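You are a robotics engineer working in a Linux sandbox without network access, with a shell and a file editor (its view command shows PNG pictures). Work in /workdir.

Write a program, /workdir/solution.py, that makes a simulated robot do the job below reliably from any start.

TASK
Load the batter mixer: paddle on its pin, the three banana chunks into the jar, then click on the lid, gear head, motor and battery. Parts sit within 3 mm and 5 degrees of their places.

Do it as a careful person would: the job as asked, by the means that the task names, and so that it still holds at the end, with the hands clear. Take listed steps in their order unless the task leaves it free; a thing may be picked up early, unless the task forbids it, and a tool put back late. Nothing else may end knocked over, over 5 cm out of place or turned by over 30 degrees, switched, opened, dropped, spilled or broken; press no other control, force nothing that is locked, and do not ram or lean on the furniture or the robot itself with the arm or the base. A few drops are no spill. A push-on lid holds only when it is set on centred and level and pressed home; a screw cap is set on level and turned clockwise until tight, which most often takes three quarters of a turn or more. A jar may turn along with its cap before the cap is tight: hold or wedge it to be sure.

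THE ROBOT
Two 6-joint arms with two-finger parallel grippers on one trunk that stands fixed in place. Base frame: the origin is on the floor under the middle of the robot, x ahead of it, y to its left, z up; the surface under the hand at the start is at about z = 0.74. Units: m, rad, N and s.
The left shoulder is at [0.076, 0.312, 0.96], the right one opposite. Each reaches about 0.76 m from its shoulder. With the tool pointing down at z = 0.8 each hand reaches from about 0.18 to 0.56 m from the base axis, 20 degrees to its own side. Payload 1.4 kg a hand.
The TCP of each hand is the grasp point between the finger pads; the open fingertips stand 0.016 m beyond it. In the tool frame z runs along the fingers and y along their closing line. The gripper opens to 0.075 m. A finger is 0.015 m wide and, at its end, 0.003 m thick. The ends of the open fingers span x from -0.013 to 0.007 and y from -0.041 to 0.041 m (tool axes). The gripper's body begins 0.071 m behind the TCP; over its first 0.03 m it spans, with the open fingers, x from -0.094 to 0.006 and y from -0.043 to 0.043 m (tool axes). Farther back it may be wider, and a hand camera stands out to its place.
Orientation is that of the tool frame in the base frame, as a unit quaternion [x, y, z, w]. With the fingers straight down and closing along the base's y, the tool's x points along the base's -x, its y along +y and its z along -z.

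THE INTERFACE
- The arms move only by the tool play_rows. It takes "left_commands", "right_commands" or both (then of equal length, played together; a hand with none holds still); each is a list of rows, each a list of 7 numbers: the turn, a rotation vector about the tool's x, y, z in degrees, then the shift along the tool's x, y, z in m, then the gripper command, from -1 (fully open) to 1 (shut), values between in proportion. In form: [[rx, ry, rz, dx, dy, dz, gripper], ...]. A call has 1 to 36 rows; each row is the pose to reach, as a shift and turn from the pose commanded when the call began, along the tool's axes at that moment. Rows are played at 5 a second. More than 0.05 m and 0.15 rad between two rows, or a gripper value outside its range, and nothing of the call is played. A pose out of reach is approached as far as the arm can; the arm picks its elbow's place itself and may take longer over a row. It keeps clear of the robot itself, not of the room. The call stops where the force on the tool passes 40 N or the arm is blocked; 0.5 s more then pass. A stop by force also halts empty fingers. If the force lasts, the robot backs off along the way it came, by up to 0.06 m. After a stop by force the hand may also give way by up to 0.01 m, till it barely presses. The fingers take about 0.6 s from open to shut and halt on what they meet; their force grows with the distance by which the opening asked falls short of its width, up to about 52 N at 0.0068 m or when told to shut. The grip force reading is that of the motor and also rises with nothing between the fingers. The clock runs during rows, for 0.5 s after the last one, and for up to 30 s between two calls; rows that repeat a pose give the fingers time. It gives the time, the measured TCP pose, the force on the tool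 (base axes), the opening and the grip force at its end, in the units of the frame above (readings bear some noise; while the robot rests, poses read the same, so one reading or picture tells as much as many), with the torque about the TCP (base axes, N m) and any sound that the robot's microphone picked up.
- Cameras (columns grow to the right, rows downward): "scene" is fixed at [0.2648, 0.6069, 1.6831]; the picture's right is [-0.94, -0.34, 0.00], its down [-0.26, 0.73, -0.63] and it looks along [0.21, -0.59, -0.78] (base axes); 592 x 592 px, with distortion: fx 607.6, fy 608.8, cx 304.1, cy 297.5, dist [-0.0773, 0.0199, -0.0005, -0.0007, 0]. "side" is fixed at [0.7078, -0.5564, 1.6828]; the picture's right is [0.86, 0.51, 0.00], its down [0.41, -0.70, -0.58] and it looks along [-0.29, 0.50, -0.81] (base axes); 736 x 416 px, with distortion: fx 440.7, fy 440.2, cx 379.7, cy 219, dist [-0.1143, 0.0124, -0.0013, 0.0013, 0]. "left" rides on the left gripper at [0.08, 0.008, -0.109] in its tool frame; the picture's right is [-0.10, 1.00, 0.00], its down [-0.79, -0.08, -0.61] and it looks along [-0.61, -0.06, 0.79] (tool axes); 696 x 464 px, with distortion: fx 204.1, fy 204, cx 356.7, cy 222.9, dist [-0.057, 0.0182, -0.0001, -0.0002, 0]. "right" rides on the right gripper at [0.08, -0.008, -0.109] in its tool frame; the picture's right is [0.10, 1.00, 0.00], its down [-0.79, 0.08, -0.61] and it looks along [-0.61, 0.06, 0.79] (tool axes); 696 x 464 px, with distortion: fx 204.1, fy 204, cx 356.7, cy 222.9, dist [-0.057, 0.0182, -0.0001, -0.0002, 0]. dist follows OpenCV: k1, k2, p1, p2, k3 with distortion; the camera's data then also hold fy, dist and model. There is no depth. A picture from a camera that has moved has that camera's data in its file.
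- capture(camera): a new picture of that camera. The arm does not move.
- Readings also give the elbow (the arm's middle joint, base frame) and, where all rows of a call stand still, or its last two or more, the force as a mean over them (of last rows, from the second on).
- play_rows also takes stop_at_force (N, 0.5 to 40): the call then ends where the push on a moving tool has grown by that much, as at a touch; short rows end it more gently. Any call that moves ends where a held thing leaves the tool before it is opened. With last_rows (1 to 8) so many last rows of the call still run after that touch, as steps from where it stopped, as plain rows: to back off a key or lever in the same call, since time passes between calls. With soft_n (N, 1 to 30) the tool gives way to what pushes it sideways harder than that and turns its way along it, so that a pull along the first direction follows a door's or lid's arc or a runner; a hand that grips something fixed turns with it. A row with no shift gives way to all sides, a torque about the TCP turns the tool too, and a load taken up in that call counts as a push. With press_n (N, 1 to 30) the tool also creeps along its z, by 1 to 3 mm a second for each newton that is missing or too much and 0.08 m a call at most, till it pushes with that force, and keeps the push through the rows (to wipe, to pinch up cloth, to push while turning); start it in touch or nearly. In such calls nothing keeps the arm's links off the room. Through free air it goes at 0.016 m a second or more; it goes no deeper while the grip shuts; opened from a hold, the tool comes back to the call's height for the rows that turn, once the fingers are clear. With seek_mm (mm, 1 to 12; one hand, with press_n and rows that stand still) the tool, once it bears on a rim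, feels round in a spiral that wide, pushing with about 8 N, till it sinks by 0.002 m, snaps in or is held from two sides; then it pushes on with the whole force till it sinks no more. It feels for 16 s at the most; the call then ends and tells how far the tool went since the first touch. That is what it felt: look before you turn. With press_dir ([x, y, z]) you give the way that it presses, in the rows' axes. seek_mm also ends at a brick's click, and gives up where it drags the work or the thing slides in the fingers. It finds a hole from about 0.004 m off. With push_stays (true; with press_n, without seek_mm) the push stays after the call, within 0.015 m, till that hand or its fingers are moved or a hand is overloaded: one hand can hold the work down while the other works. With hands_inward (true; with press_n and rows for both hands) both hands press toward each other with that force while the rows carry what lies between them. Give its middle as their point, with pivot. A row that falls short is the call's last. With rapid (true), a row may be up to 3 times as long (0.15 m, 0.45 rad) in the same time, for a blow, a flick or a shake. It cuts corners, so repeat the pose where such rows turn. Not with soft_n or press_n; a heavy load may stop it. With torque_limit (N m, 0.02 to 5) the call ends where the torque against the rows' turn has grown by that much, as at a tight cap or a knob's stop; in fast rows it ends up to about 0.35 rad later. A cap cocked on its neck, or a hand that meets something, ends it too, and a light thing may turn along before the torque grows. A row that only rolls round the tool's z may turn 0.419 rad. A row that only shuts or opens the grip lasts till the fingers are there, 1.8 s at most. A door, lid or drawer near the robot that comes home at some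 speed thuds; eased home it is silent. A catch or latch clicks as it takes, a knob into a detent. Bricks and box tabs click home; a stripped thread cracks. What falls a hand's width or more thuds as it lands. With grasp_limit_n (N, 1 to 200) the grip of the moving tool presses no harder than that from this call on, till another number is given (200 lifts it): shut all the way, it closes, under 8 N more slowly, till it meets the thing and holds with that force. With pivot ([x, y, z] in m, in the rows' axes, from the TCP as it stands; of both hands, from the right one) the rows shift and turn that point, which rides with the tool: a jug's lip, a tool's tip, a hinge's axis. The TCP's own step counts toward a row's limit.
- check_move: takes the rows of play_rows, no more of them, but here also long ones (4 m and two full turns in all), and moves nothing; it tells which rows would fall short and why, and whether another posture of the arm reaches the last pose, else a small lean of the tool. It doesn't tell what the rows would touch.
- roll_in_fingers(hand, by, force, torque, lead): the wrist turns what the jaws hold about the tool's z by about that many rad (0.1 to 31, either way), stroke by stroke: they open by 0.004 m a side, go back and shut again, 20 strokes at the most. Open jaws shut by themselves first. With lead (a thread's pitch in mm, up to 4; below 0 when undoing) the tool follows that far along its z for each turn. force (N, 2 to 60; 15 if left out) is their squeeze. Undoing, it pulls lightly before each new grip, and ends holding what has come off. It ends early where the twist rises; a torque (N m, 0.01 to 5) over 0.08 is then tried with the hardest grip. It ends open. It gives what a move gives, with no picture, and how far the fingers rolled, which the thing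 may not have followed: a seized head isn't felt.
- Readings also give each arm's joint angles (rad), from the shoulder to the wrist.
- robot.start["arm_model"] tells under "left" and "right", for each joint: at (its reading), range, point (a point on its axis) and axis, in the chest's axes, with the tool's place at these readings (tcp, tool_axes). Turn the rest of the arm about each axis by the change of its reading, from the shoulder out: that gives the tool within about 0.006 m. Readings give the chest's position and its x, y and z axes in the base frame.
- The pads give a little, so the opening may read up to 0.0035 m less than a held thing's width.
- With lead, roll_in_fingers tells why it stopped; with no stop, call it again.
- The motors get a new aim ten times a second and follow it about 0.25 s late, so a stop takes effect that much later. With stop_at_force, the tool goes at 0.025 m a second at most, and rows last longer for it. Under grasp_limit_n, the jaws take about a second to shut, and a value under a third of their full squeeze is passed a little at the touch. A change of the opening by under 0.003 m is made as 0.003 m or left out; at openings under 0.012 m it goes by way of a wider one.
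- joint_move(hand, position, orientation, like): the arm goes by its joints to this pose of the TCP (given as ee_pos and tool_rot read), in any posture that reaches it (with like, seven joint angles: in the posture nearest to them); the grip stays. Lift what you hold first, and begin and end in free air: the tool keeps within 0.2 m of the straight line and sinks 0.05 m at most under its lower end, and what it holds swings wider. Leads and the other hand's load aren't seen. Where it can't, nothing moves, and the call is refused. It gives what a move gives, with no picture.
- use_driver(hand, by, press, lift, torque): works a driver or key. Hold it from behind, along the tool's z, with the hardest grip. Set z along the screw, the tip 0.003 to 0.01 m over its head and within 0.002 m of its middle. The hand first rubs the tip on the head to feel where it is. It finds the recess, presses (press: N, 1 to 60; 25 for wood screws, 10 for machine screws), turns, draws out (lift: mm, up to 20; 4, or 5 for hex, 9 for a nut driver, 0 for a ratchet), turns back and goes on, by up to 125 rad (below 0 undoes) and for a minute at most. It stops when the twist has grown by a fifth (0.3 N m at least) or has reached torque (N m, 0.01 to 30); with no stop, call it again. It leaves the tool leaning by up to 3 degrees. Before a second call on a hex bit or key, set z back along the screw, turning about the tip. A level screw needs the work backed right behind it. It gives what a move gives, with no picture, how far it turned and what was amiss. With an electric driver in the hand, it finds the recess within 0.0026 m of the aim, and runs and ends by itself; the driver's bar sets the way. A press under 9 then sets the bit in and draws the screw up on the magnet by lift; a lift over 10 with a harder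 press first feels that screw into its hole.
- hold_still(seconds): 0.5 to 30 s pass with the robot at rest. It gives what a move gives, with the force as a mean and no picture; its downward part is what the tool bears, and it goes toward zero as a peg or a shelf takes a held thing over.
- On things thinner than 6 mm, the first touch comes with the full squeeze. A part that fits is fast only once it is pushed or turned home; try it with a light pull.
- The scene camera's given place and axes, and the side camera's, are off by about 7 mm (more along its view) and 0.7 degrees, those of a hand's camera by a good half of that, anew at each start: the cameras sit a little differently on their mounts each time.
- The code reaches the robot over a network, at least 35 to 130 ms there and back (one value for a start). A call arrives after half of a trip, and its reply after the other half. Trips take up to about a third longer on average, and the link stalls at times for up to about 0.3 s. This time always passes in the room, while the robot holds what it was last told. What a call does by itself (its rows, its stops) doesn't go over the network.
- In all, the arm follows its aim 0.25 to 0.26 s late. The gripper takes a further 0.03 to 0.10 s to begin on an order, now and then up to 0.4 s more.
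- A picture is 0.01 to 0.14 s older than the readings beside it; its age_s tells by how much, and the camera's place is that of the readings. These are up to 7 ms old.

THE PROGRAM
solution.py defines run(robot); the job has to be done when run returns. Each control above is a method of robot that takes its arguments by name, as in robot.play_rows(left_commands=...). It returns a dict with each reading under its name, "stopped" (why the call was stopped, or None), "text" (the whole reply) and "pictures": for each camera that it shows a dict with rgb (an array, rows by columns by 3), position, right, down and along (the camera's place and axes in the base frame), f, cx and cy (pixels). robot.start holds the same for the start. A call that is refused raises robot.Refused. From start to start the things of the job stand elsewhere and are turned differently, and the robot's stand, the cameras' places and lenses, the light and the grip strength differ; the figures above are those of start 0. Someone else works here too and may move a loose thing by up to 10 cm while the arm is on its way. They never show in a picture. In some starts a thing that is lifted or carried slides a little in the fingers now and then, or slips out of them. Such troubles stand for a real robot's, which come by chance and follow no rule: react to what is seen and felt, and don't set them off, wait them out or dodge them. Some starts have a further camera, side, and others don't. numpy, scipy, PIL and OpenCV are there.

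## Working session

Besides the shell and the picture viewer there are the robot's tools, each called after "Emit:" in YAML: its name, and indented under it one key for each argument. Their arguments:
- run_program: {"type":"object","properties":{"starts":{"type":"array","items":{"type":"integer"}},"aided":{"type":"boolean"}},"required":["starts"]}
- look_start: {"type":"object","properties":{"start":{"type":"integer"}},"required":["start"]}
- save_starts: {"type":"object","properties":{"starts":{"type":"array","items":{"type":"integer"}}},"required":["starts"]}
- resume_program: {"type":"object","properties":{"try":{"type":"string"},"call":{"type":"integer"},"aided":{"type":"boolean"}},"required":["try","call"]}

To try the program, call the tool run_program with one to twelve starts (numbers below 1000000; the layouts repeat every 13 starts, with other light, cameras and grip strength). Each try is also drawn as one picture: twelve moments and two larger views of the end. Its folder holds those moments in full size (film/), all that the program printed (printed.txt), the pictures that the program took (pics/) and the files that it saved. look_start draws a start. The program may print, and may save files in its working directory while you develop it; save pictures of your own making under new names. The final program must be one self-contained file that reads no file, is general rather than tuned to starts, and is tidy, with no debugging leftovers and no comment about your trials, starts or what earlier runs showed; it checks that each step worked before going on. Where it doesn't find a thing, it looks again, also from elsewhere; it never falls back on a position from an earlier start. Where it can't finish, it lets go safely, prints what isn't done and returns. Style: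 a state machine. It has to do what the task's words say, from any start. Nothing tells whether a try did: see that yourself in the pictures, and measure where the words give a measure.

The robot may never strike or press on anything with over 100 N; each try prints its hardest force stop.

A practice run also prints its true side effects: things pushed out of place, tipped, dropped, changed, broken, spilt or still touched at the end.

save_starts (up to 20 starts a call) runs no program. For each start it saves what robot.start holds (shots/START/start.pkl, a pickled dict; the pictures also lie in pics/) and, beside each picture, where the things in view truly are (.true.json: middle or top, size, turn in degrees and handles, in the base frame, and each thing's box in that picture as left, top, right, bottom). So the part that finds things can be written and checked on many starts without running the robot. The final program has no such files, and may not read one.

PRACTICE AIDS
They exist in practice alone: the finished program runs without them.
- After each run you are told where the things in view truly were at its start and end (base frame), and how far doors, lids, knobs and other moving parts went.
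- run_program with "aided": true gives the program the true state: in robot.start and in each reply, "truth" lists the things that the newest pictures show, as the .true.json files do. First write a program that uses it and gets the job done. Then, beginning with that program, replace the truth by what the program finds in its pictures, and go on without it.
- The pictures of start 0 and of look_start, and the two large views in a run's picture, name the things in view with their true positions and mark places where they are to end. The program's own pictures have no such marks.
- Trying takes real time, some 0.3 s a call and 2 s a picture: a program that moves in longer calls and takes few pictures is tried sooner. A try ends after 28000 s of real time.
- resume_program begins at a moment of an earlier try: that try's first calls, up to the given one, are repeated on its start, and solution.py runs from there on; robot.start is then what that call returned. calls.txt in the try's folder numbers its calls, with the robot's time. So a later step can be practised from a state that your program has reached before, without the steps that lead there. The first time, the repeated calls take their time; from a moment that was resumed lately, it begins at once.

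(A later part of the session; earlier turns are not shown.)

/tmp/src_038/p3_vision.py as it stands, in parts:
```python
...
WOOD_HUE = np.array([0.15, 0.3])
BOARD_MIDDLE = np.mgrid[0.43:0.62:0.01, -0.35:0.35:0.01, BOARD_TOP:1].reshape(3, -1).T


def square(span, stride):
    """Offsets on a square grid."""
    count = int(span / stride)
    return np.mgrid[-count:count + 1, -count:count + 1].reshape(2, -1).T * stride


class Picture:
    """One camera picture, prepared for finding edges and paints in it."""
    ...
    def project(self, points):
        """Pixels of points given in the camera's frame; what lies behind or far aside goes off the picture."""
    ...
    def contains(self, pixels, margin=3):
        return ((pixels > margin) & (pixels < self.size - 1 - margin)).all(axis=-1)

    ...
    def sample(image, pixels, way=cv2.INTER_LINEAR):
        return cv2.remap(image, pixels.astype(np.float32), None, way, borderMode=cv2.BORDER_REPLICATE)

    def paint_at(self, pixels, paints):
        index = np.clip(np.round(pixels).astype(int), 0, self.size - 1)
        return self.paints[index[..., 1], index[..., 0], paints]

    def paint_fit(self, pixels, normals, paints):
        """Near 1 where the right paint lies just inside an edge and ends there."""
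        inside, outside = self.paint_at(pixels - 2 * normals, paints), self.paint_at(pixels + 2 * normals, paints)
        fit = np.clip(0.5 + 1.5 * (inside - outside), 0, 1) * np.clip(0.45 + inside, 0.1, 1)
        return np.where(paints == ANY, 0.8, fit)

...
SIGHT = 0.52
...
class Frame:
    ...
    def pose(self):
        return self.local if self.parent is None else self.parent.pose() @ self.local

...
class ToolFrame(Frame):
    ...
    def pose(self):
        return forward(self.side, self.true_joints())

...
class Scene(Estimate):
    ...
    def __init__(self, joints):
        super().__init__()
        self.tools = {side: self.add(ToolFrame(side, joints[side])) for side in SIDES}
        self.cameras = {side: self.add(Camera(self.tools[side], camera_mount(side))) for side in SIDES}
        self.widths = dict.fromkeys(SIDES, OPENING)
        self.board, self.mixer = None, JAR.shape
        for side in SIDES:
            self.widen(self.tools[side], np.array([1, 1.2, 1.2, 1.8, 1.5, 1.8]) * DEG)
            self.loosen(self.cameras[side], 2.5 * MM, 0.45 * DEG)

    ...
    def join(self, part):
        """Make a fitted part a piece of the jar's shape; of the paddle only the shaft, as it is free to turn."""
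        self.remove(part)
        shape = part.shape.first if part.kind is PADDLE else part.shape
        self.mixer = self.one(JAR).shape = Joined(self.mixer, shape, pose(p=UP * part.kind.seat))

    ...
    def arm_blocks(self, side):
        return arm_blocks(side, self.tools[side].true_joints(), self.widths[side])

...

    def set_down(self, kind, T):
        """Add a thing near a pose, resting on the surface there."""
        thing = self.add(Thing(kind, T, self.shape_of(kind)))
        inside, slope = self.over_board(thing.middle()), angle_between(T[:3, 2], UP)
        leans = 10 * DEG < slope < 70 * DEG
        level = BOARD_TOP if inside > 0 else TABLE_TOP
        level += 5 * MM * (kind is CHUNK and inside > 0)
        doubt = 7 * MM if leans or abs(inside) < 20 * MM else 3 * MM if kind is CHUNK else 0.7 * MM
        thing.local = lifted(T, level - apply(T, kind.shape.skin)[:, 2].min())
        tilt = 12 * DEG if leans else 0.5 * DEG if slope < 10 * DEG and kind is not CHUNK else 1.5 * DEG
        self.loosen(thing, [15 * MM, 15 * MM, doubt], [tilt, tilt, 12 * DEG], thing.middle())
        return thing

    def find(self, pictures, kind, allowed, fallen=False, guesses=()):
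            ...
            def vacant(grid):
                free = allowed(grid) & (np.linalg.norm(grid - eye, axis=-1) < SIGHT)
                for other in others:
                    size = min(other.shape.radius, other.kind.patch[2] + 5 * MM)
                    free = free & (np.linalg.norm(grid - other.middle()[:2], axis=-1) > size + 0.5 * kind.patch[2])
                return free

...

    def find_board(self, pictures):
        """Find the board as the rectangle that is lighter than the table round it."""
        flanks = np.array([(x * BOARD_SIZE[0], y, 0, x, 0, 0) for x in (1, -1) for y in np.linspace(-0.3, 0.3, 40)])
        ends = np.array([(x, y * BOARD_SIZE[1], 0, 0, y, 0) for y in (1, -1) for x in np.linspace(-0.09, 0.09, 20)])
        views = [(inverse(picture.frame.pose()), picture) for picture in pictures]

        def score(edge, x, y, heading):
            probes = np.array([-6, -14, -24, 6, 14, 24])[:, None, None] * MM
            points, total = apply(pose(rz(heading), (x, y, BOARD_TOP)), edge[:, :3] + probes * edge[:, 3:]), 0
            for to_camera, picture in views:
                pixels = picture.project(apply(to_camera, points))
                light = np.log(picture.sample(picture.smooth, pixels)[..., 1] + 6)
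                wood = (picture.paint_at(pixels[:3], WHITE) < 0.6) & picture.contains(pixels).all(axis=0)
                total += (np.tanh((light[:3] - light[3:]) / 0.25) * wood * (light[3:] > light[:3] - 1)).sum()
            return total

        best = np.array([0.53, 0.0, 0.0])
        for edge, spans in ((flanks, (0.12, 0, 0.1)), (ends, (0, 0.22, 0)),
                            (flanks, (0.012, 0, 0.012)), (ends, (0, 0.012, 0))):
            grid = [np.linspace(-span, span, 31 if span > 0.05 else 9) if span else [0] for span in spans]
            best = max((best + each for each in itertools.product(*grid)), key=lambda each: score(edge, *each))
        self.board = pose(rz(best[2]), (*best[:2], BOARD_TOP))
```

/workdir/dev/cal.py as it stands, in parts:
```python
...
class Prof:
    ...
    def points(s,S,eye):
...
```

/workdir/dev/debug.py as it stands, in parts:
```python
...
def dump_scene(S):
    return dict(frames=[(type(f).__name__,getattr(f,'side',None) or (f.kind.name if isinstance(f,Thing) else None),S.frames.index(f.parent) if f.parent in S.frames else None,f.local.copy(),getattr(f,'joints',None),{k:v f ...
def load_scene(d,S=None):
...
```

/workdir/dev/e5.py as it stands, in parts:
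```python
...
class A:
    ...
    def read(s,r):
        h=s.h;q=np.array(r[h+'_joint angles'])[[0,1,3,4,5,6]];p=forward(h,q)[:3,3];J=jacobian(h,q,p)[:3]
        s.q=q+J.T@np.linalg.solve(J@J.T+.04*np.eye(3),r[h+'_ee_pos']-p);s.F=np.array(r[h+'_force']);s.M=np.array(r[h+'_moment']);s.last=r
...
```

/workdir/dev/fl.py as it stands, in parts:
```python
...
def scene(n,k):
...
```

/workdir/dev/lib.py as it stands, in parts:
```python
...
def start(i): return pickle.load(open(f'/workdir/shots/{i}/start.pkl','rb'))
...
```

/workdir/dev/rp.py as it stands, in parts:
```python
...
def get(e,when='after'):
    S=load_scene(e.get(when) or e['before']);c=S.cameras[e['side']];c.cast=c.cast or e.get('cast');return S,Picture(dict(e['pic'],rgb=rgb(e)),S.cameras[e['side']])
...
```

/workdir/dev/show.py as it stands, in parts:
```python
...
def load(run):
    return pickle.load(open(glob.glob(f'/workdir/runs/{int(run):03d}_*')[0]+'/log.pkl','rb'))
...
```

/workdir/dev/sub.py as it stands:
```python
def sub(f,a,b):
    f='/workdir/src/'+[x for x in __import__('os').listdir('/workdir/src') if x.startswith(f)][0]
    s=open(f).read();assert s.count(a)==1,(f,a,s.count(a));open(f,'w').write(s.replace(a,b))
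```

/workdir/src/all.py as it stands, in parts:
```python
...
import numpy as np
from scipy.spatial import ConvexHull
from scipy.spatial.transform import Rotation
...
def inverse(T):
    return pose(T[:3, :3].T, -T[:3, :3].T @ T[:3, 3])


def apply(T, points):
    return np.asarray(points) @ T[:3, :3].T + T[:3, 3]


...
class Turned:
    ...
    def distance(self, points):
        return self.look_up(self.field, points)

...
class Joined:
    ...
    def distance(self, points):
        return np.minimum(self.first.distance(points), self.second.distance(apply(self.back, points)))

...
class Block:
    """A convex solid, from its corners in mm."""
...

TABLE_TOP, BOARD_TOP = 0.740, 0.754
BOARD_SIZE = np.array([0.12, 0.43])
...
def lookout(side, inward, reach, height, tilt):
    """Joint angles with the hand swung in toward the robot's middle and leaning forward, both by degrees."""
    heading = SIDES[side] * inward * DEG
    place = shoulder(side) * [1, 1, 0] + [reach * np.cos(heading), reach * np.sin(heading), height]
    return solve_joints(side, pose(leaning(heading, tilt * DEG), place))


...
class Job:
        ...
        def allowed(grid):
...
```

View /tmp/s.png

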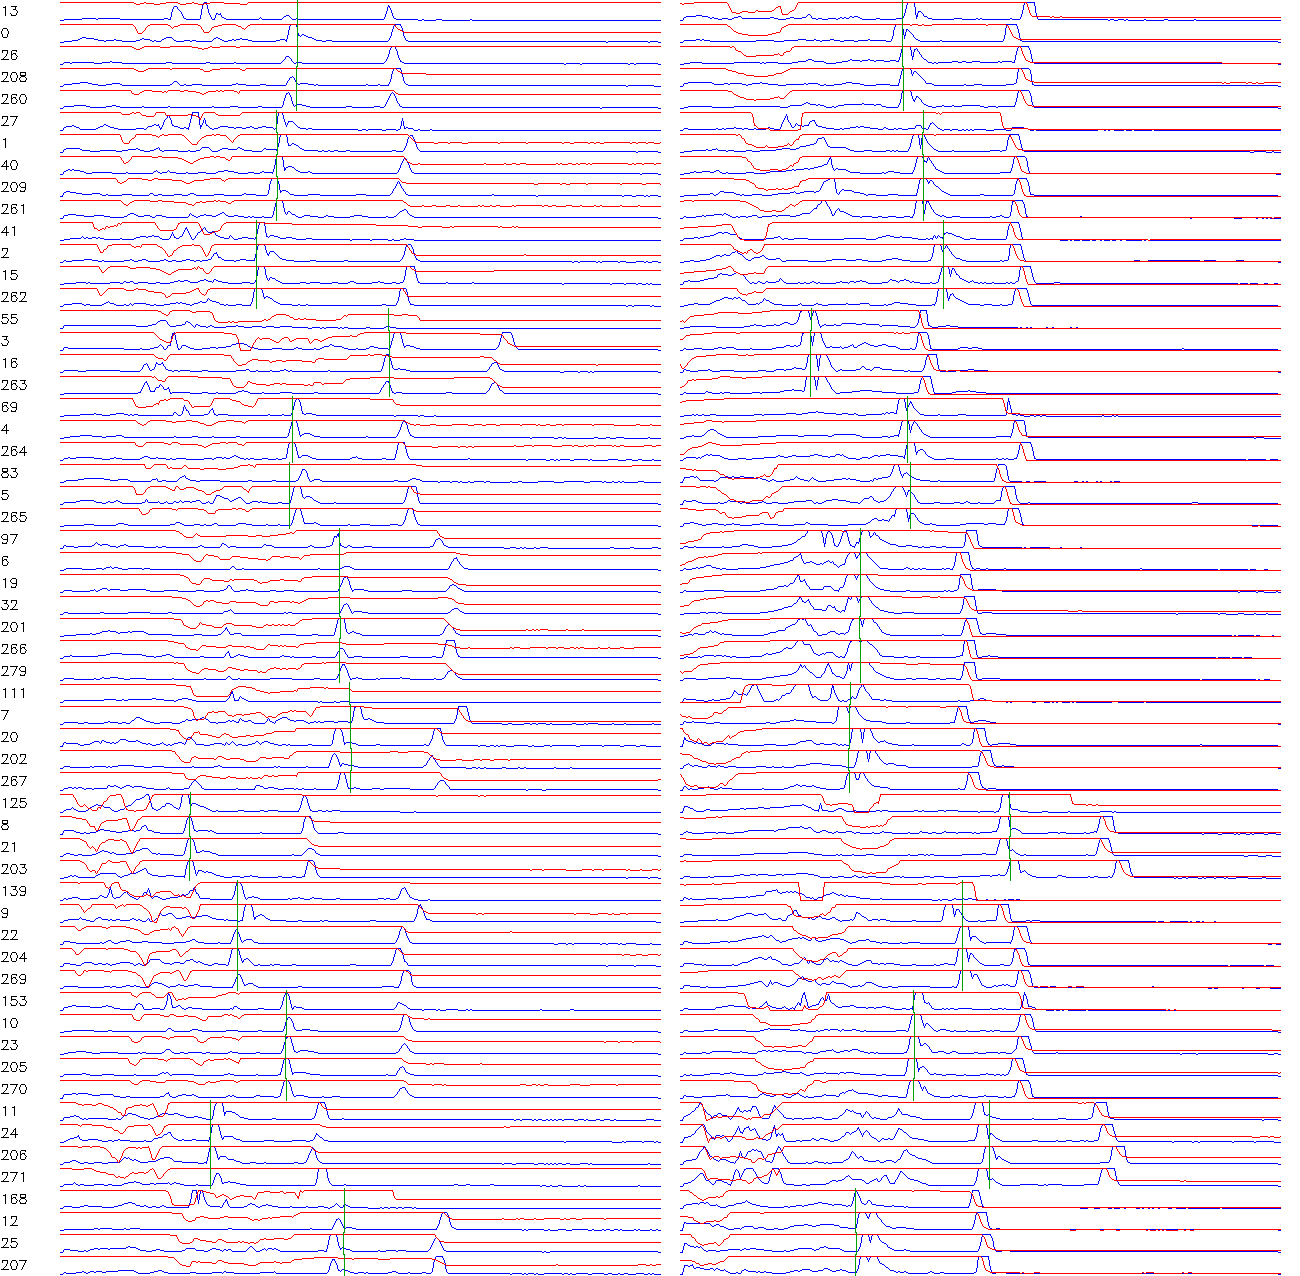

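```bash
cd /workdir/dev; cat > /tmp/e.py <<'E'
from sub import sub
s=open('/workdir/src/p3_vision.py').read();i=s.index('    def find_board(')
s=s[:i]+'''    def find_board(self, pictures):
        """Find the board by its flanks, which are lighter than the table, and by its ends and those of the table."""
        flanks = np.array([(x * BOARD_SIZE[0], y, 0, x, 0, 0) for x in (1, -1) for y in np.linspace(-0.3, 0.3, 40)])
        probes = flanks[:, :3] + np.array([-6, -14, -24, 6, 14, 24])[:, None, None] * MM * flanks[:, 3:]
        views = [(inverse(picture.frame.pose()), picture) for picture in pictures]

        def score(board):
            total = 0
            for to_camera, picture in views:
                pixels = picture.project(apply(to_camera @ board, probes))
                light = np.log(picture.sample(picture.smooth, pixels)[..., 1] + 6)
                wood = (picture.paint_at(pixels[:3], WHITE) < 0.6) & picture.contains(pixels).all(axis=0)
                total += (np.tanh((light[:3] - light[3:]) / 0.25) * wood * (light[3:] > light[:3] - 1)).sum()
            return total

        def best_near(board, span, count):
            shares = itertools.product(np.linspace(-1, 1, count), repeat=2)
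            return max((board @ pose(rz(a * span), (b * span, 0, 0)) for a, b in shares), key=score)

        board = best_near(pose(p=(0.53, 0, BOARD_TOP)), 0.12, 31)
        ends = [picture.steps_across(board) for picture in pictures]
        table = middle_between(*ends, TABLE_HALF_WIDTH, 0, 0.2)
        middle = middle_between(*ends, BOARD_SIZE[1], table, TABLE_HALF_WIDTH - BOARD_SIZE[1] - 30 * MM)
        self.board, self.table = best_near(board @ pose(p=(0, middle, 0)), 0.012, 9), table - middle
'''
open('/workdir/src/p3_vision.py','w').write(s)
sub('p3','''    def paint_fit(self, pixels''','''    def steps_across(self, board):
        """How sharply the colour changes across the width of the board, at each place along it and beyond."""
        strips = np.dstack(np.broadcast_arrays(np.linspace(-0.11, 0.11, 45), ALONG[:, None], 0))
        pixels = self.project(apply(inverse(self.frame.pose()) @ board, strips))
        colours = np.log(self.sample(self.smooth, pixels) + 6)
        steps = np.linalg.norm(np.median(colours[:-4] - colours[4:], axis=1), axis=1)
        return gaussian_filter1d(np.tanh(np.pad(steps, 2) / 0.15), 4)

    def paint_fit(self, pixels''')
sub('p3','''def square(span, stride):''','''def middle_between(left_steps, right_steps, half_width, near, span):
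    """The place along the board, near some other, that has a step in colour at a distance to either side."""
    places = np.arange(near - span, near + span, MM)
    scores = np.interp(places + half_width, ALONG, left_steps) + np.interp(places - half_width, ALONG, right_steps)
    return places[np.argmax(scores)]


def square(span, stride):''')
sub('p3','''BOARD_MIDDLE = ''','''ALONG = np.arange(-0.8, 0.8, 2 * MM)
BOARD_MIDDLE = ''')
sub('p3','''        self.board, self.mixer = None, JAR.shape''','''        self.board, self.table, self.mixer = None, 0, JAR.shape''')
sub('p3','''    def set_down(self, kind, T):''','''    def over_table(self, places):
        """How far places, given by x and y, lie inside the table's side edges; below zero outside."""
        board = np.eye(4) if self.board is None else self.board
        return TABLE_HALF_WIDTH - abs((places - board[:2, 3]) @ board[:2, 1] - self.table)

    def set_down(self, kind, T):''')
sub('p3','''                free = allowed(grid) & (np.linalg.norm(grid - eye, axis=-1) < SIGHT)
''','''                free = allowed(grid) & (np.linalg.norm(grid - eye, axis=-1) < SIGHT) & (self.over_table(grid) > 0)
''')
sub('p2','TABLE_TOP, BOARD_TOP = 0.740, 0.754','TABLE_TOP, BOARD_TOP, TABLE_HALF_WIDTH = 0.740, 0.754, 0.542')
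sub('p1','from scipy.spatial import ConvexHull','from scipy.ndimage import gaussian_filter1d\nfrom scipy.spatial import ConvexHull')
E
PYTHONPATH=. python3 /tmp/e.py
sed -i 's/widths=dict(S.widths),board=S.board,/widths=dict(S.widths),board=S.board,table=S.table,/; s/S.board=d\[.board.\];return S/S.board=d["board"];S.table=d.get("table",0);return S/' debug.py; grep -c 'table' debug.py
cat > bd4.py <<'E'
from rp import *
D=pickle.load(open('boards.pkl','rb'));o=[]
for i,sc,raw,b,th in sorted(D,key=lambda d:d[0]%13):
    S=load_scene(sc);S.find_board([Picture(raw[s],S.cameras[s]) for s in SIDES]);B=S.board
    o.append('%d L%d %.0f %.0f %.1f t%.0f'%(i,i%13,(B[0,3]-b[0])*1000,(B[1,3]-b[1])*1000,np.arctan2(B[1,0],B[0,0])/DEG-b[2],S.table*1000))
for i in range(0,len(o),5): print(' | '.join('%-28s'%x for x in o[i:i+5]))
E
OMP_NUM_THREADS=1 python3 bd4.py
cat > cb.py <<'E'
from rp import *
C=pickle.load(open('/workdir/runs/038_start270/calls.pkl','rb'))
for c in C:
    if c['r'].get('stopped') and c['n']>420:
        q=c['q']['left']+c['off']['left'];print(c['n'],c['r']['stopped'],q/DEG,c['r']['left_force'])
        for nm,(b,T) in zip('f1 f1b f2 f2b palm cuff cam wrist fore upper'.split(),arm_blocks('left',q,.075)):
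            P=apply(T,b.corners);print('  ',nm,P[np.argmin(P[:,2])].round(3),P[np.argmax(P[:,1])].round(3))
for v in LOOKOUTS:
    P=np.vstack([apply(T,b.corners) for b,T in arm_blocks('left',lookout('left',*v),.075)]);print(v,P[np.argmax(P[:,1])].round(3),P[np.argmin(P[:,2])].round(3))
for L in range(13):
    s=start(L);print(L,np.round(s['left_ee_pos'],2),np.round(s['right_ee_pos'],2))
E
OMP_NUM_THREADS=1 python3 cb.py
```

```text
2
13 L0 1 -9 0.8 t-6           | 0 L0 -2 -1 -1.9 t-2          | 26 L0 2 -7 -1.1 t-4          | 208 L0 -2 -5 -0.2 t-6        | 260 L0 1 -7 -0.6 t-4        
27 L1 -2 -83 3.3 t-22        | 1 L1 3 5 2.1 t16             | 40 L1 -3 1 1.9 t14           | 209 L1 -5 -3 1.3 t14         | 261 L1 -5 1 2.3 t16         
41 L2 -6 1 -0.8 t40          | 2 L2 -5 3 0.4 t36            | 15 L2 -5 -1 0.4 t36          | 262 L2 -5 1 0.7 t34          | 55 L3 -2 5 1.5 t-4          
3 L3 3 5 -0.9 t-2            | 16 L3 7 -3 -0.1 t-4          | 263 L3 -0 -3 -2.1 t-2        | 69 L4 -2 92 -1.1 t24         | 4 L4 2 0 0.4 t-0            
264 L4 0 -2 -0.1 t-2         | 83 L5 -13 174 3.0 t-50       | 5 L5 -6 10 2.5 t2            | 265 L5 -7 8 3.7 t-0          | 97 L6 5 46 -2.2 t56         
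6 L6 4 4 -0.7 t4             | 19 L6 4 4 -0.2 t-0           | 32 L6 -5 60 0.4 t52          | 201 L6 -5 -0 -0.1 t-0        | 266 L6 -2 0 -0.2 t-0        
279 L6 -3 2 1.1 t-0          | 111 L7 -30 52 3.5 t46        | 7 L7 8 5 -3.7 t-6            | 20 L7 9 -13 -3.2 t-10        | 202 L7 6 -17 -2.3 t-10      
267 L7 9 -9 -3.2 t-6         | 125 L8 -7 -50 -2.6 t-50      | 8 L8 -0 4 -1.9 t8            | 21 L8 -6 4 -2.6 t10          | 203 L8 5 -0 -1.3 t4         
139 L9 1 169 -0.9 t72        | 9 L9 -6 13 0.1 t58           | 22 L9 4 -1 1.0 t56           | 204 L9 -4 -1 1.0 t54         | 269 L9 4 -1 2.0 t56         
153 L10 11 -4 2.7 t6         | 10 L10 8 0 2.0 t4            | 23 L10 8 0 2.1 t4            | 205 L10 5 0 1.4 t8           | 270 L10 5 -2 2.2 t6         
11 L11 6 12 -1.6 t-12        | 24 L11 4 8 -1.4 t-12         | 206 L11 4 2 -0.2 t-16        | 271 L11 9 8 -1.7 t-10        | 168 L12 17 -336 4.4 t82     
12 L12 0 -8 0.3 t-4          | 25 L12 3 -12 0.8 t-8         | 207 L12 -2 -12 0.5 t-4      
501 stopped in row 24 (left hand): the force on the tool passed its limit at 40 N (the readings are from after the stop); the commanded pose is now the measured one [-50.3  54.   62.1  88.9  86.    6.3] [-2.4, -3.5, 4.0]
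   f1 [0.3 0.6 0.8] [0.3 0.6 0.9]
   f1b [0.3 0.6 0.9] [0.3 0.7 0.9]
   f2 [0.3 0.5 0.8] [0.3 0.6 0.9]
   f2b [0.3 0.6 0.9] [0.4 0.6 0.9]
   palm [0.3 0.7 0.9] [0.3 0.7 0.9]
   cuff [0.3 0.7 0.9] [0.3 0.7 1. ]
   cam [0.3 0.6 1. ] [0.3 0.6 1. ]
   wrist [0.4 0.6 0.9] [0.4 0.7 1.1]
   fore [0.4 0.7 1. ] [0.4 0.7 1.1]
   upper [0.2 0.4 1. ] [0.2 0.5 1.1]
(30, 0.36, 0.96, 32) [0.1 0.3 1. ] [0.4 0.2 0.9]
(-22, 0.36, 0.96, 30) [0.4 0.5 1.1] [0.4 0.5 0.9]
(5, 0.45, 0.95, 25) [0.1 0.3 1. ] [0.5 0.3 0.9]
(0, 0.27, 1.0, 0) [0.3 0.4 1.1] [0.3 0.3 1. ]
(45, 0.27, 1.0, 5) [0.1 0.3 1. ] [0.3 0.1 1. ]
(-40, 0.27, 1.0, 5) [0.3 0.6 1.1] [0.2 0.5 1. ]
0 [0.2 0.5 1. ] [ 0.3 -0.1  1. ]
1 [0.3 0.5 1. ] [ 0.3 -0.5  1. ]
2 [0.3 0.4 1. ] [ 0.2 -0.5  1. ]
3 [0.2 0.5 1. ] [ 0.3 -0.4  1. ]
4 [0.3 0.1 1. ] [ 0.3 -0.1  1. ]
5 [0.3 0.5 1. ] [ 0.3 -0.5  1. ]
6 [0.2 0.5 1. ] [ 0.3 -0.1  1. ]
7 [0.2 0.5 1. ] [ 0.3 -0.4  1. ]
8 [0.3 0.4 1. ] [ 0.2 -0.5  1. ]
9 [0.3 0.1 1. ] [ 0.2 -0.5  1. ]
10 [0.3 0.5 1. ] [ 0.3 -0.5  1. ]
11 [0.3 0.4 1. ] [ 0.3 -0.2  1. ]
12 [0.3 0.2 1. ] [ 0.3 -0.4  1. ]
```

```bash
cd /workdir/dev; cat > /tmp/e.py <<'E'
from sub import sub
sub('p3','''        return gaussian_filter1d(np.tanh(np.pad(steps, 2) / 0.15), 4)''','''        return gaussian_filter1d(maximum_filter1d(np.tanh(np.pad(steps, 2) / 0.15), 7), 3)''')
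sub('p3','''np.interp(places + half_width, ALONG, left_steps) + np.interp(places - half_width, ALONG, right_steps)''','''np.interp(places + half_width, ALONG, left_steps) * np.interp(places - half_width, ALONG, right_steps)''')
sub('p1','import gaussian_filter1d','import gaussian_filter1d, maximum_filter1d')
sub('p2','''PLINTH = ''','''CABINET = Block(box((-900, -150), (550, 1200), (-700, 130)), 2000)
PLINTH = ''')
sub('p5','''        self.side, self.width, self.board = side, width, inverse(scene.board)
''','''        self.side, self.width, self.board, self.table = side, width, inverse(scene.board), scene.table
''')
sub('p5','''        gaps = [points[..., 2] - TABLE_TOP, BOARD.distance(local), before + beside, PLINTH.distance(points)]
''','''        gaps = [points[..., 2] - TABLE_TOP, BOARD.distance(local), before + beside, PLINTH.distance(points),
                CABINET.distance(local - [0, self.table, 0])]
''')
sub('p5','''"""Room between the hand and the table, board or leaflet, for many tool poses at once."""''','''"""Room between the hand and the furniture, board or leaflet, for many tool poses at once."""''')
E
PYTHONPATH=. python3 /tmp/e.py; OMP_NUM_THREADS=1 python3 bd4.py; cat >> bd4.py <<'E'
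import itertools
M=[]
for i,sc,raw,b,th in D:
    if i in (13,27,41,55,69,83,97,111,125,139,153,168): continue
    S=load_scene(sc);P=[Picture(raw[s],S.cameras[s]) for s in SIDES];S.find_board(P);L,R=[p.steps_across(S.board) for p in P]
    def marg(h,near,span):
        y=np.arange(near-span,near+span,MM);s=np.interp(y+h,ALONG,L)*np.interp(y-h,ALONG,R);k=np.argmax(s);return s[k],s[abs(y-y[k])>.025].max()
    M.append((i,)+marg(TABLE_HALF_WIDTH,0,.2)+marg(.43,S.table,.082))
M=np.array(M);print(M[np.argsort(M[:,1]/M[:,2])][:6]);print(M[np.argsort(M[:,3]/M[:,4])][:6])
E
OMP_NUM_THREADS=1 python3 bd4.py | tail -12
```

```text
13 L0 1 -9 0.8 t-8           | 0 L0 -2 -1 -1.9 t-4          | 26 L0 -7 -9 -0.5 t-4         | 208 L0 -2 -5 -0.2 t-6        | 260 L0 1 -7 -0.6 t-6        
27 L1 -5 1 2.5 t14           | 1 L1 3 6 1.7 t15             | 40 L1 -3 1 1.9 t14           | 209 L1 -5 -3 1.3 t14         | 261 L1 -5 1 2.3 t14         
41 L2 -6 1 -0.8 t38          | 2 L2 -5 5 0.7 t34            | 15 L2 -5 1 0.4 t34           | 262 L2 -5 1 0.7 t34          | 55 L3 1 -109 0.7 t4         
3 L3 3 7 -0.9 t-4            | 16 L3 10 -1 0.7 t-6          | 263 L3 -0 -3 -2.1 t-2        | 69 L4 -4 6 -1.1 t2           | 4 L4 2 2 0.2 t-2            
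264 L4 9 0 -0.1 t-4          | 83 L5 -4 14 2.3 t2           | 5 L5 -0 8 1.6 t2             | 265 L5 -7 8 3.7 t-0          | 97 L6 5 -4 -2.6 t-2         
6 L6 4 6 -0.7 t-0            | 19 L6 4 6 -0.2 t-2           | 32 L6 -4 6 0.4 t-4           | 201 L6 -5 -0 -0.1 t-2        | 266 L6 -2 2 -0.2 t-2        
279 L6 -3 4 0.8 t-4          | 111 L7 -6 -145 3.9 t-82      | 7 L7 8 7 -3.9 t-8            | 20 L7 9 -13 -3.2 t-10        | 202 L7 6 -17 -2.3 t-12      
267 L7 9 -9 -3.2 t-8         | 125 L8 -8 4 -2.2 t8          | 8 L8 -0 2 -1.9 t8            | 21 L8 -6 4 -2.6 t8           | 203 L8 5 -0 -1.3 t6         
139 L9 -3 1 -0.8 t62         | 9 L9 -6 13 0.1 t58           | 22 L9 4 -1 1.0 t54           | 204 L9 -4 -1 1.0 t52         | 269 L9 4 1 1.6 t54          
153 L10 11 -2 3.0 t4         | 10 L10 8 2 1.8 t4            | 23 L10 8 0 2.1 t4            | 205 L10 5 0 1.4 t6           | 270 L10 5 0 2.2 t4          
11 L11 6 10 -1.4 t-10        | 24 L11 4 6 -1.4 t-12         | 206 L11 4 2 -0.2 t-14        | 271 L11 9 8 -1.7 t-10        | 168 L12 6 -122 3.1 t-78     
12 L12 0 -6 0.5 t-6          | 25 L12 3 -12 0.8 t-8         | 207 L12 -2 -10 0.3 t-6      
[[209.    0.8   0.1   0.9   0.1]
 [ 15.    0.8   0.1   0.8   0.1]
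 [  2.    0.9   0.1   1.    0.1]
 [261.    0.7   0.1   0.9   0.2]
 [ 19.    0.6   0.1   0.9   0.1]
 [271.    0.9   0.1   0.8   0.1]]
[[  3.    0.9   0.1   0.9   0.3]
 [266.    0.9   0.1   0.8   0.2]
 [264.    0.9   0.1   0.9   0.2]
 [279.    0.7   0.1   0.9   0.2]
 [203.    0.8   0.    0.9   0.2]
 [261.    0.7   0.1   0.9   0.2]]
```

```bash
cd /workdir; grep -n -B22 -A22 'cannot reach' runs/038_start267/log.txt | cut -c1-200; echo ------; grep -n -B16 -A6 'not between' runs/038_start262/log.txt | cut -c1-200
```

```text
512-     motor ok 0.78 e[  3.  -17.7  -0.7] tl1/0 
513-     motor ok 0.74 e[  2.9 -17.4  -0.8] tl0/0 
514-== choose battery #414 t=602 real=1074
515-== approach battery #414 t=602 real=1074
516-     pick right c0.5 th50 sk0 h21 staged=False q[ 11.1  48.   99.3 -17.2  90.7   0.8]
517-  pic113 #417 right 
518-     jar ok 0.53 e[  2.6 -18.2  65.3] tl0/0 
519-     find battery 0.81 e[ -8.8 -20.2   0.3] tl0/0
520-     pick right c0.4 th50 sk0 h21 staged=False q[ 11.2  47.6  99.9 -17.3  90.8   0.7]
521-== grasp battery #417 t=607 real=1080
522-     settle 4 calls [ 0.8 -0.1 -0.7] lag [ 0.   0.1 -0.2 -1.1  0.8  0. ]
523-  pic114 #423 right 
524-     battery ok 0.85 e[ -9.5 -20.6   0.2] tl0/0 
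525-  pic115 #426 right 
526-     hold q0.84 slid 1.2mm 0.4deg w45.9 
527-== carry battery #426 t=619 real=1095
528-== align battery #427 t=626 real=1106
529-  pic116 #428 right TRUE d[ 1. -5.] foot252 tilt8 jar[0.546, 0.056, 0.804]
530-  pic117 #429 left TRUE d[ 1. -5.] foot252 tilt8 jar[0.546, 0.056, 0.804]
531-     hold q0.69 slid 2.7mm 8.1deg w45.6 off [-0.18 -0.44 36.08] tilt 7.5
532-     jar ok 0.66 e[  2.  -18.3  65.3] tl0/0 
533-     jar ok 0.70 e[  2.2 -18.7  65.3] tl0/0 
534:  !!  the right arm cannot reach along its way
535-== recover battery #431 t=632 real=1121
536-  pic118 #435 right 
537-  pic119 #436 left 
538-     jar ok 0.69 e[  1.  -19.8  65.3] tl0/0 
539-     jar ok 0.71 e[  1.  -19.8  65.3] tl0/0 
540-  pic120 #437 right 
541-     hold q0.81 slid 0.2mm 0.8deg w45.6 
542-== carry battery #437 t=641 real=1143
543-== stage battery #437 t=641 real=1144
544-   #438 r n17 F[ 0.2 -0.9  1.8] w45.6 g58.7  
545-  pic121 #439 right 
546-     jar ok 0.66 e[  0.6 -18.8  65.3] tl0/0 
547-     hold q0.76 slid 0.2mm 0.5deg w45.6 
548-   #440 r n6 F[ 1.  -0.2  2.7] w45.6 g58.1  
549-     settle 0 calls [0.1 0.  1. ] lag [ 0.3  0.8  0.8 -1.4  0.4  0.6]
550-   #441 r n6 F[-4.1 -1.9  3.9] w45.6 g58.4  
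551-   #442 r n2 F[ 0.2 -0.3  2.2] w45.6 g58.3  
552-   #443 r n1 F[ 0.  -0.5  1.2] w74.6 g0.0  
553-   #444 r n9 F[ 4.5  1.1 -2.1] w74.6 g0.1  
554-== approach battery #444 t=656 real=1165
555-     pick left c0.1 th55 sk-0 h21 staged=False q[ 45.7  52.9  93.7 -21.5  93.9   3. ]
556-  pic122 #448 left 
------
177-== choose lid #150 t=213 real=394
178-== approach lid #150 t=213 real=394
179-     pick right c0.1 th50 sk0 h30 staged=False q[ -1.3  42.5 107.3 -19.6  89.1  -1. ]
180-  pic40 #155 right 
181-     jar ok 0.47 e[2.5 4.  8.9] tl0/0 
182-     find lid None
183-     find lid 0.86 e[ 0.8  2.8 -0.5] tl0/0
184-== approach lid #155 t=222 real=405
185-     pick right c0.1 th50 sk-0 h30 staged=False q[  5.3  36.2 120.1 -26.1  94.    3.5]
186-  pic41 #158 right 
187-     jar ok 0.52 e[1.3 3.1 8.9] tl0/0 
188-     find lid 0.85 e[ 0.2  2.8 -0.6] tl0/0
189-     pick right c0.1 th50 sk0 h30 staged=False q[  5.3  36.2 120.2 -26.1  94.    3.3]
190-== grasp lid #158 t=226 real=410
191-     settle 1 calls [-0.9 -0.3 -0.6] lag [-0.   0.  -0.3  1.1 -0.5  0.1]
192-  pic42 #161 right 
193:  !!  the lid is not between the fingers
194-== recover lid #161 t=230 real=416
195-  pic43 #164 right 
196-  pic44 #165 left 
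197-     jar ok 0.55 e[0.4 2.9 8.9] tl0/0 
198-     lid ok 0.84 e[-0.1  2.4 -0.6] tl0/0 
199-== choose lid #165 t=237 real=422
```

```bash
cd /workdir; sed -n 1,140p runs/038_start263/log.txt | cut -c1-190 | tail -112; echo; grep -n -B14 -A8 'did not go in' runs/038_start271/log.txt | cut -c1-200
```

```text
  pic4 #16 left 
     paddle ok 0.68 e[-0.2 -3.3  0.3] tl0/0 
  pic5 #19 left 
     hold q0.72 slid 1.5mm 1.0deg w14.6 
  FAULT slip paddle
== carry paddle #19 t=33 real=64
   hold_still 0.1
  !!  practice slip
== recover paddle #23 t=40 real=82
  pic6 #27 left 
  pic7 #28 right 
     jar ok 0.77 e[-0.3 -4.6  0. ] tl0/0 
  pic8 #29 left 
     hold q0.50 slid 1.4mm 2.5deg w8.5 
== carry paddle #29 t=45 real=98
== align paddle #30 t=50 real=108
  pic9 #31 left 
  pic10 #32 right 
  !!  the paddle has left the fingers
== recover paddle #32 t=50 real=111
== regrip paddle #32 t=50 real=111
   #33 l n1 F[-0.3  1.  -0.6] w36.0 g0.1  
  pic11 #34 left 
  pic12 #35 right 
     jar ok 0.74 e[ 1.8  0.5 -0. ] tl0/0 
     jar ok 0.73 e[ 3.2 -2.3 -0.1] tl0/0 
     paddle ok 0.30 e[204.3 -85.   78.5] tl1/90 
     paddle ok 0.33 e[202.8 -84.2  80. ] tl2/90 
   #36 l n11 F[0.2 1.  1.8] w36.0 g0.0  
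     settle 0 calls [ 0.5  0.2 -1.5] lag [ 0.2  1.2  0.6 -1.1 -0.6  0.4]
   #37 l n1 F[ 0.3 -0.2  2.8] w0.0 g43.0  
   #38 l n1 F[-0.9 -0.4  2.8] w36.0 g0.0  
  !!  the fingers missed the paddle
== recover paddle #38 t=58 real=120
  pic13 #41 left 
  pic14 #42 right 
     jar ok 0.76 e[ 3.9 -2.6 -0. ] tl0/0 
     paddle FAIL 0.25 e[202.6 -85.6  80.1] tl2/90 
     paddle FAIL 0.26 e[202.6 -85.6  80.1] tl2/90 
     find paddle None
     find paddle None
     find paddle None
  pic15 #43 left 
     jar ok 0.69 e[ 4.2 -4.9 -0. ] tl0/0 
     find paddle None
  pic16 #44 right 
     find paddle None
  pic17 #46 left 
     jar ok 0.76 e[ 3.5 -6.5 -0.1] tl0/0 
     find paddle None
  pic18 #50 right 
     jar ok 0.68 e[ 1.4 -6.9 -0.1] tl0/0 
     find paddle 0.59 e[ 3.  -0.6 -0.2] tl88/90
== choose paddle #50 t=88 real=182
== approach paddle #50 t=88 real=182
     pick left c2.8 th65 sk0 h68 staged=False q[ 49.3  36.1 122.5  33.3 109.2 -57.4]
  pic19 #54 left 
     jar ok 0.71 e[ 1.1 -8.5 -0.1] tl0/0 
     motor FAIL 0.41 e[-0.8 -9.4  0.2] tl90/90 
     find paddle 0.52 e[ 2.5 -3.7  1.8] tl88/90
     pick left c1.7 th65 sk-0 h68 staged=False q[ 50.2  36.3 121.8  34.1 109.6 -57.2]
== grasp paddle #54 t=102 real=202
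     settle 1 calls [0.  0.7 0.5] lag [-0.1 -0.1 -0.2  0.7  0.8 -0. ]
  pic20 #57 left 
     paddle ok 0.46 e[ 2.1 -3.2  1.8] tl88/90 
  pic21 #60 left 
     hold q0.85 slid 0.4mm 0.5deg w14.3 
== carry paddle #60 t=112 real=218
== align paddle #62 t=123 real=237
  pic22 #63 left TRUE d[-4. -5.] foot112 tilt3 jar[0.504, 0.115, 0.804]
  pic23 #64 right TRUE d[-4. -5.] foot112 tilt3 jar[0.504, 0.115, 0.804]
     hold q0.30 slid 0.3mm 0.7deg w14.5 off [-3.96  0.01 86.57] tilt 1.4
     jar ok 0.71 e[ 0.5 -8.4 -0.1] tl0/0 
     jar ok 0.75 e[-0.4 -9.6 -0.1] tl0/0 
     settle 0 calls [ 0.7  1.2 -1.4] lag [-0.3  1.1  1.  -1.5 -0.2 -0.6]
== aim paddle #67 t=130 real=253
     settle 0 calls [-0.3  0.8 -0.6] lag [-0.3  0.9  1.1 -1.6 -0.4 -0.5]
  pic24 #69 left TRUE d[ 2. -1.] foot72 tilt1 jar[0.504, 0.115, 0.804]
  pic25 #70 right TRUE d[ 2. -1.] foot72 tilt1 jar[0.504, 0.115, 0.804]
     hold q0.38 slid 0.0mm 0.1deg w14.5 off [ 2.03 -1.82 46.64] tilt 2.3
     jar ok 0.69 e[-0.3 -9.7 -0.1] tl0/0 
     jar ok 0.72 e[-0.2 -9.4 -0.1] tl0/0 
     paddle ok 0.71  off [ 2.76 -1.66 46.47] tilt 1.7
     settle 3 calls [ 0.1  0.4 -0.8] lag [ 0.  -0.  -0.2  0.8  0.1 -0.6]
  pic26 #75 left TRUE d[1. 1.] foot69 tilt1 jar[0.504, 0.115, 0.804]
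  pic27 #76 right TRUE d[1. 1.] foot69 tilt1 jar[0.504, 0.115, 0.804]
     hold q0.40 slid 0.7mm 0.2deg w14.5 off [ 0.64 -0.87 44.1 ] tilt 2.0
     jar ok 0.67 e[-0.4 -9.7 -0.1] tl0/0 
     jar ok 0.71 e[ 0.2 -9.  -0.1] tl0/0 
     paddle ok 0.68  off [ 1.64  0.79 44.07] tilt 1.8
     settle 0 calls [-0.4  0.  -1.3] lag [ 0.3  1.   0.5 -0.8  0.5  0.1]
  pic28 #78 left TRUE d[1. 0.] foot70 tilt2 jar[0.504, 0.115, 0.804]
  pic29 #79 right TRUE d[0. 0.] foot70 tilt2 jar[0.504, 0.115, 0.804]
     hold q0.39 slid 0.4mm 0.1deg w14.5 off [ 1.21 -0.53 44.2 ] tilt 2.5
     jar ok 0.67 e[ 0.2 -9.  -0.1] tl0/0 
     jar ok 0.70 e[ 0.2 -8.7 -0.1] tl0/0 
     paddle ok 0.69  off [ 1.57 -0.39 44.46] tilt 2.4
== insert paddle #79 t=139 real=277
   #80 l n2 F[-3.5  0.8  2.7] w14.5 g55.9 off [ 0.9   0.27 41.87] tilt 2.0 
   #81 l n2 F[-2.6  1.2  1.9] w14.5 g56.0 off [-0.06  0.88 37.85] tilt 1.5 
   #82 l n2 F[-2.1  1.1  2.6] w14.5 g56.2 off [-0.77  0.62 35.54] tilt 1.3 
   #83 l n16 F[-2.3  1.6  3.3] w14.5 g55.6 off [-0.96  0.25  1.02] tilt 0.2 
   #84 l n2 F[-0.8  0.1  2.6] w14.5 g56.1 off [-1.03  0.8   0.78] tilt 0.3 
  pic30 #85 left TRUE d[0. 0.] foot27 tilt1 jar[0.504, 0.115, 0.804]
  pic31 #86 right TRUE d[0. 0.] foot27 tilt1 jar[0.504, 0.115, 0.804]
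     hold q0.64 slid 0.7mm 0.5deg w14.5 off [-2.15  1.13  0.98] tilt 0.8
     jar ok 0.61 e[ 0.1 -8.5 -0.1] tl0/0 
     jar ok 0.72 e[ 0.6 -8.8 -0.1] tl0/0 
     paddle ok 0.68  off [-0.86  0.66  1.04] tilt 0.2
== press paddle #86 t=147 real=297
   #87 l n6 F[ 0.2 -0.4  5.7] w14.5 g55.5 off [-1.61  0.43  0.33] tilt 0.3 
   #88 l n6 F[-0.5  0.1  0.7] w14.5 g55.9 off [-0.62  0.16  1.54] tilt 0.1 

227-     paddle ok 0.59  off [ 0.19 -1.56 41.1 ] tilt 0.6
228-== insert paddle #251 t=302 real=629
229-   #252 l n2 F[-6.1  3.5  2.1] w14.8 g58.8 off [-0.72 -1.57 36.83] tilt 0.3 
230-   #253 l n2 F[-4.6  3.3  4.3] w14.8 g58.7 off [-0.78 -1.68 36.65] tilt 0.3 
231-   #254 l n2 F[-6.   3.3  4. ] w14.8 g59.4 off [-0.59 -2.5  36.48] tilt 0.5 
232-   #255 l n2 F[-7.3  5.7  4. ] w14.8 g59.0 off [-0.16 -3.4  36.1 ] tilt 0.7 
233-   #256 l n16 F[-3.6  2.6  4.1] w14.8 g59.4 off [  1.97 -11.11   9.53] tilt 2.0 
234-   #257 l n2 F[-2.9  1.   3. ] w14.8 g59.6 off [  1.44 -11.21   9.16] tilt 2.0 
235-  pic51 #258 left TRUE d[ 9. -5.] foot38 tilt3 jar[0.583, -0.118, 0.804]
236-  pic52 #259 right TRUE d[ 9. -5.] foot38 tilt3 jar[0.583, -0.118, 0.804]
237-     hold q0.29 slid 2.1mm 1.9deg w14.8 off [  3.66 -14.24  10.3 ] tilt 3.9
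238-     jar ok 0.29 e[8.5 1.6 1.2] tl1/0 
239-     jar ok 0.63 e[9.7 2.8 1.2] tl1/0 
240-     paddle ok 0.74  off [ 9.27 -7.33 13.45] tilt 2.7
241:  !!  the paddle did not go in
242-== recover paddle #259 t=312 real=659
243-  pic53 #263 left 
244-  pic54 #264 right 
245-     jar ok 0.74 e[9.7 2.8 1.2] tl1/0 
246-     banana chunk FAIL 0.24 e[10.   7.2 -1.5] tl3/0 
247-     find banana chunk 0.63 e[ 9.9  2.2 -0.8] tl2/0
248-  pic55 #265 left 
249-     hold q0.85 slid 0.8mm 2.8deg w14.8 
```

```bash
cd /workdir/dev; OMP_NUM_THREADS=1 python3 rp.py 038_start262:41,42,45,46; sed -n 199,212p ../runs/038_start262/log.txt
```

```text
== choose lid #165 t=237 real=422
== approach lid #165 t=237 real=422
     pick right c0.2 th35 sk-0 h30 staged=False q[  0.8  40.6 100.2   8.2  73.7 -24.8]
  pic45 #168 right 
     jar ok 0.57 e[0.4 2.7 8.9] tl0/0 
     find lid 0.77 e[ 0.1  2.2 -0.2] tl0/0
     pick right c0.1 th40 sk-0 h30 staged=False q[  1.4  37.9 108.1  -4.2  78.3 -14.2]
== grasp lid #168 t=241 real=428
     settle 2 calls [-0.4  0.4 -0.6] lag [ 0.1  0.1 -0.2 -0.  -0.5  0. ]
  pic46 #172 right 
     lid ok 0.84 e[ 0.5  2.4 -0.2] tl0/0 
     settle 4 calls [ 0.  0. -1.] lag [ 0.1  0.1 -0.2  1.  -0.8  0. ]
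  pic47 #178 right 
     lid ok 0.84 e[ 0.4  2.6 -0.2] tl0/0 
```

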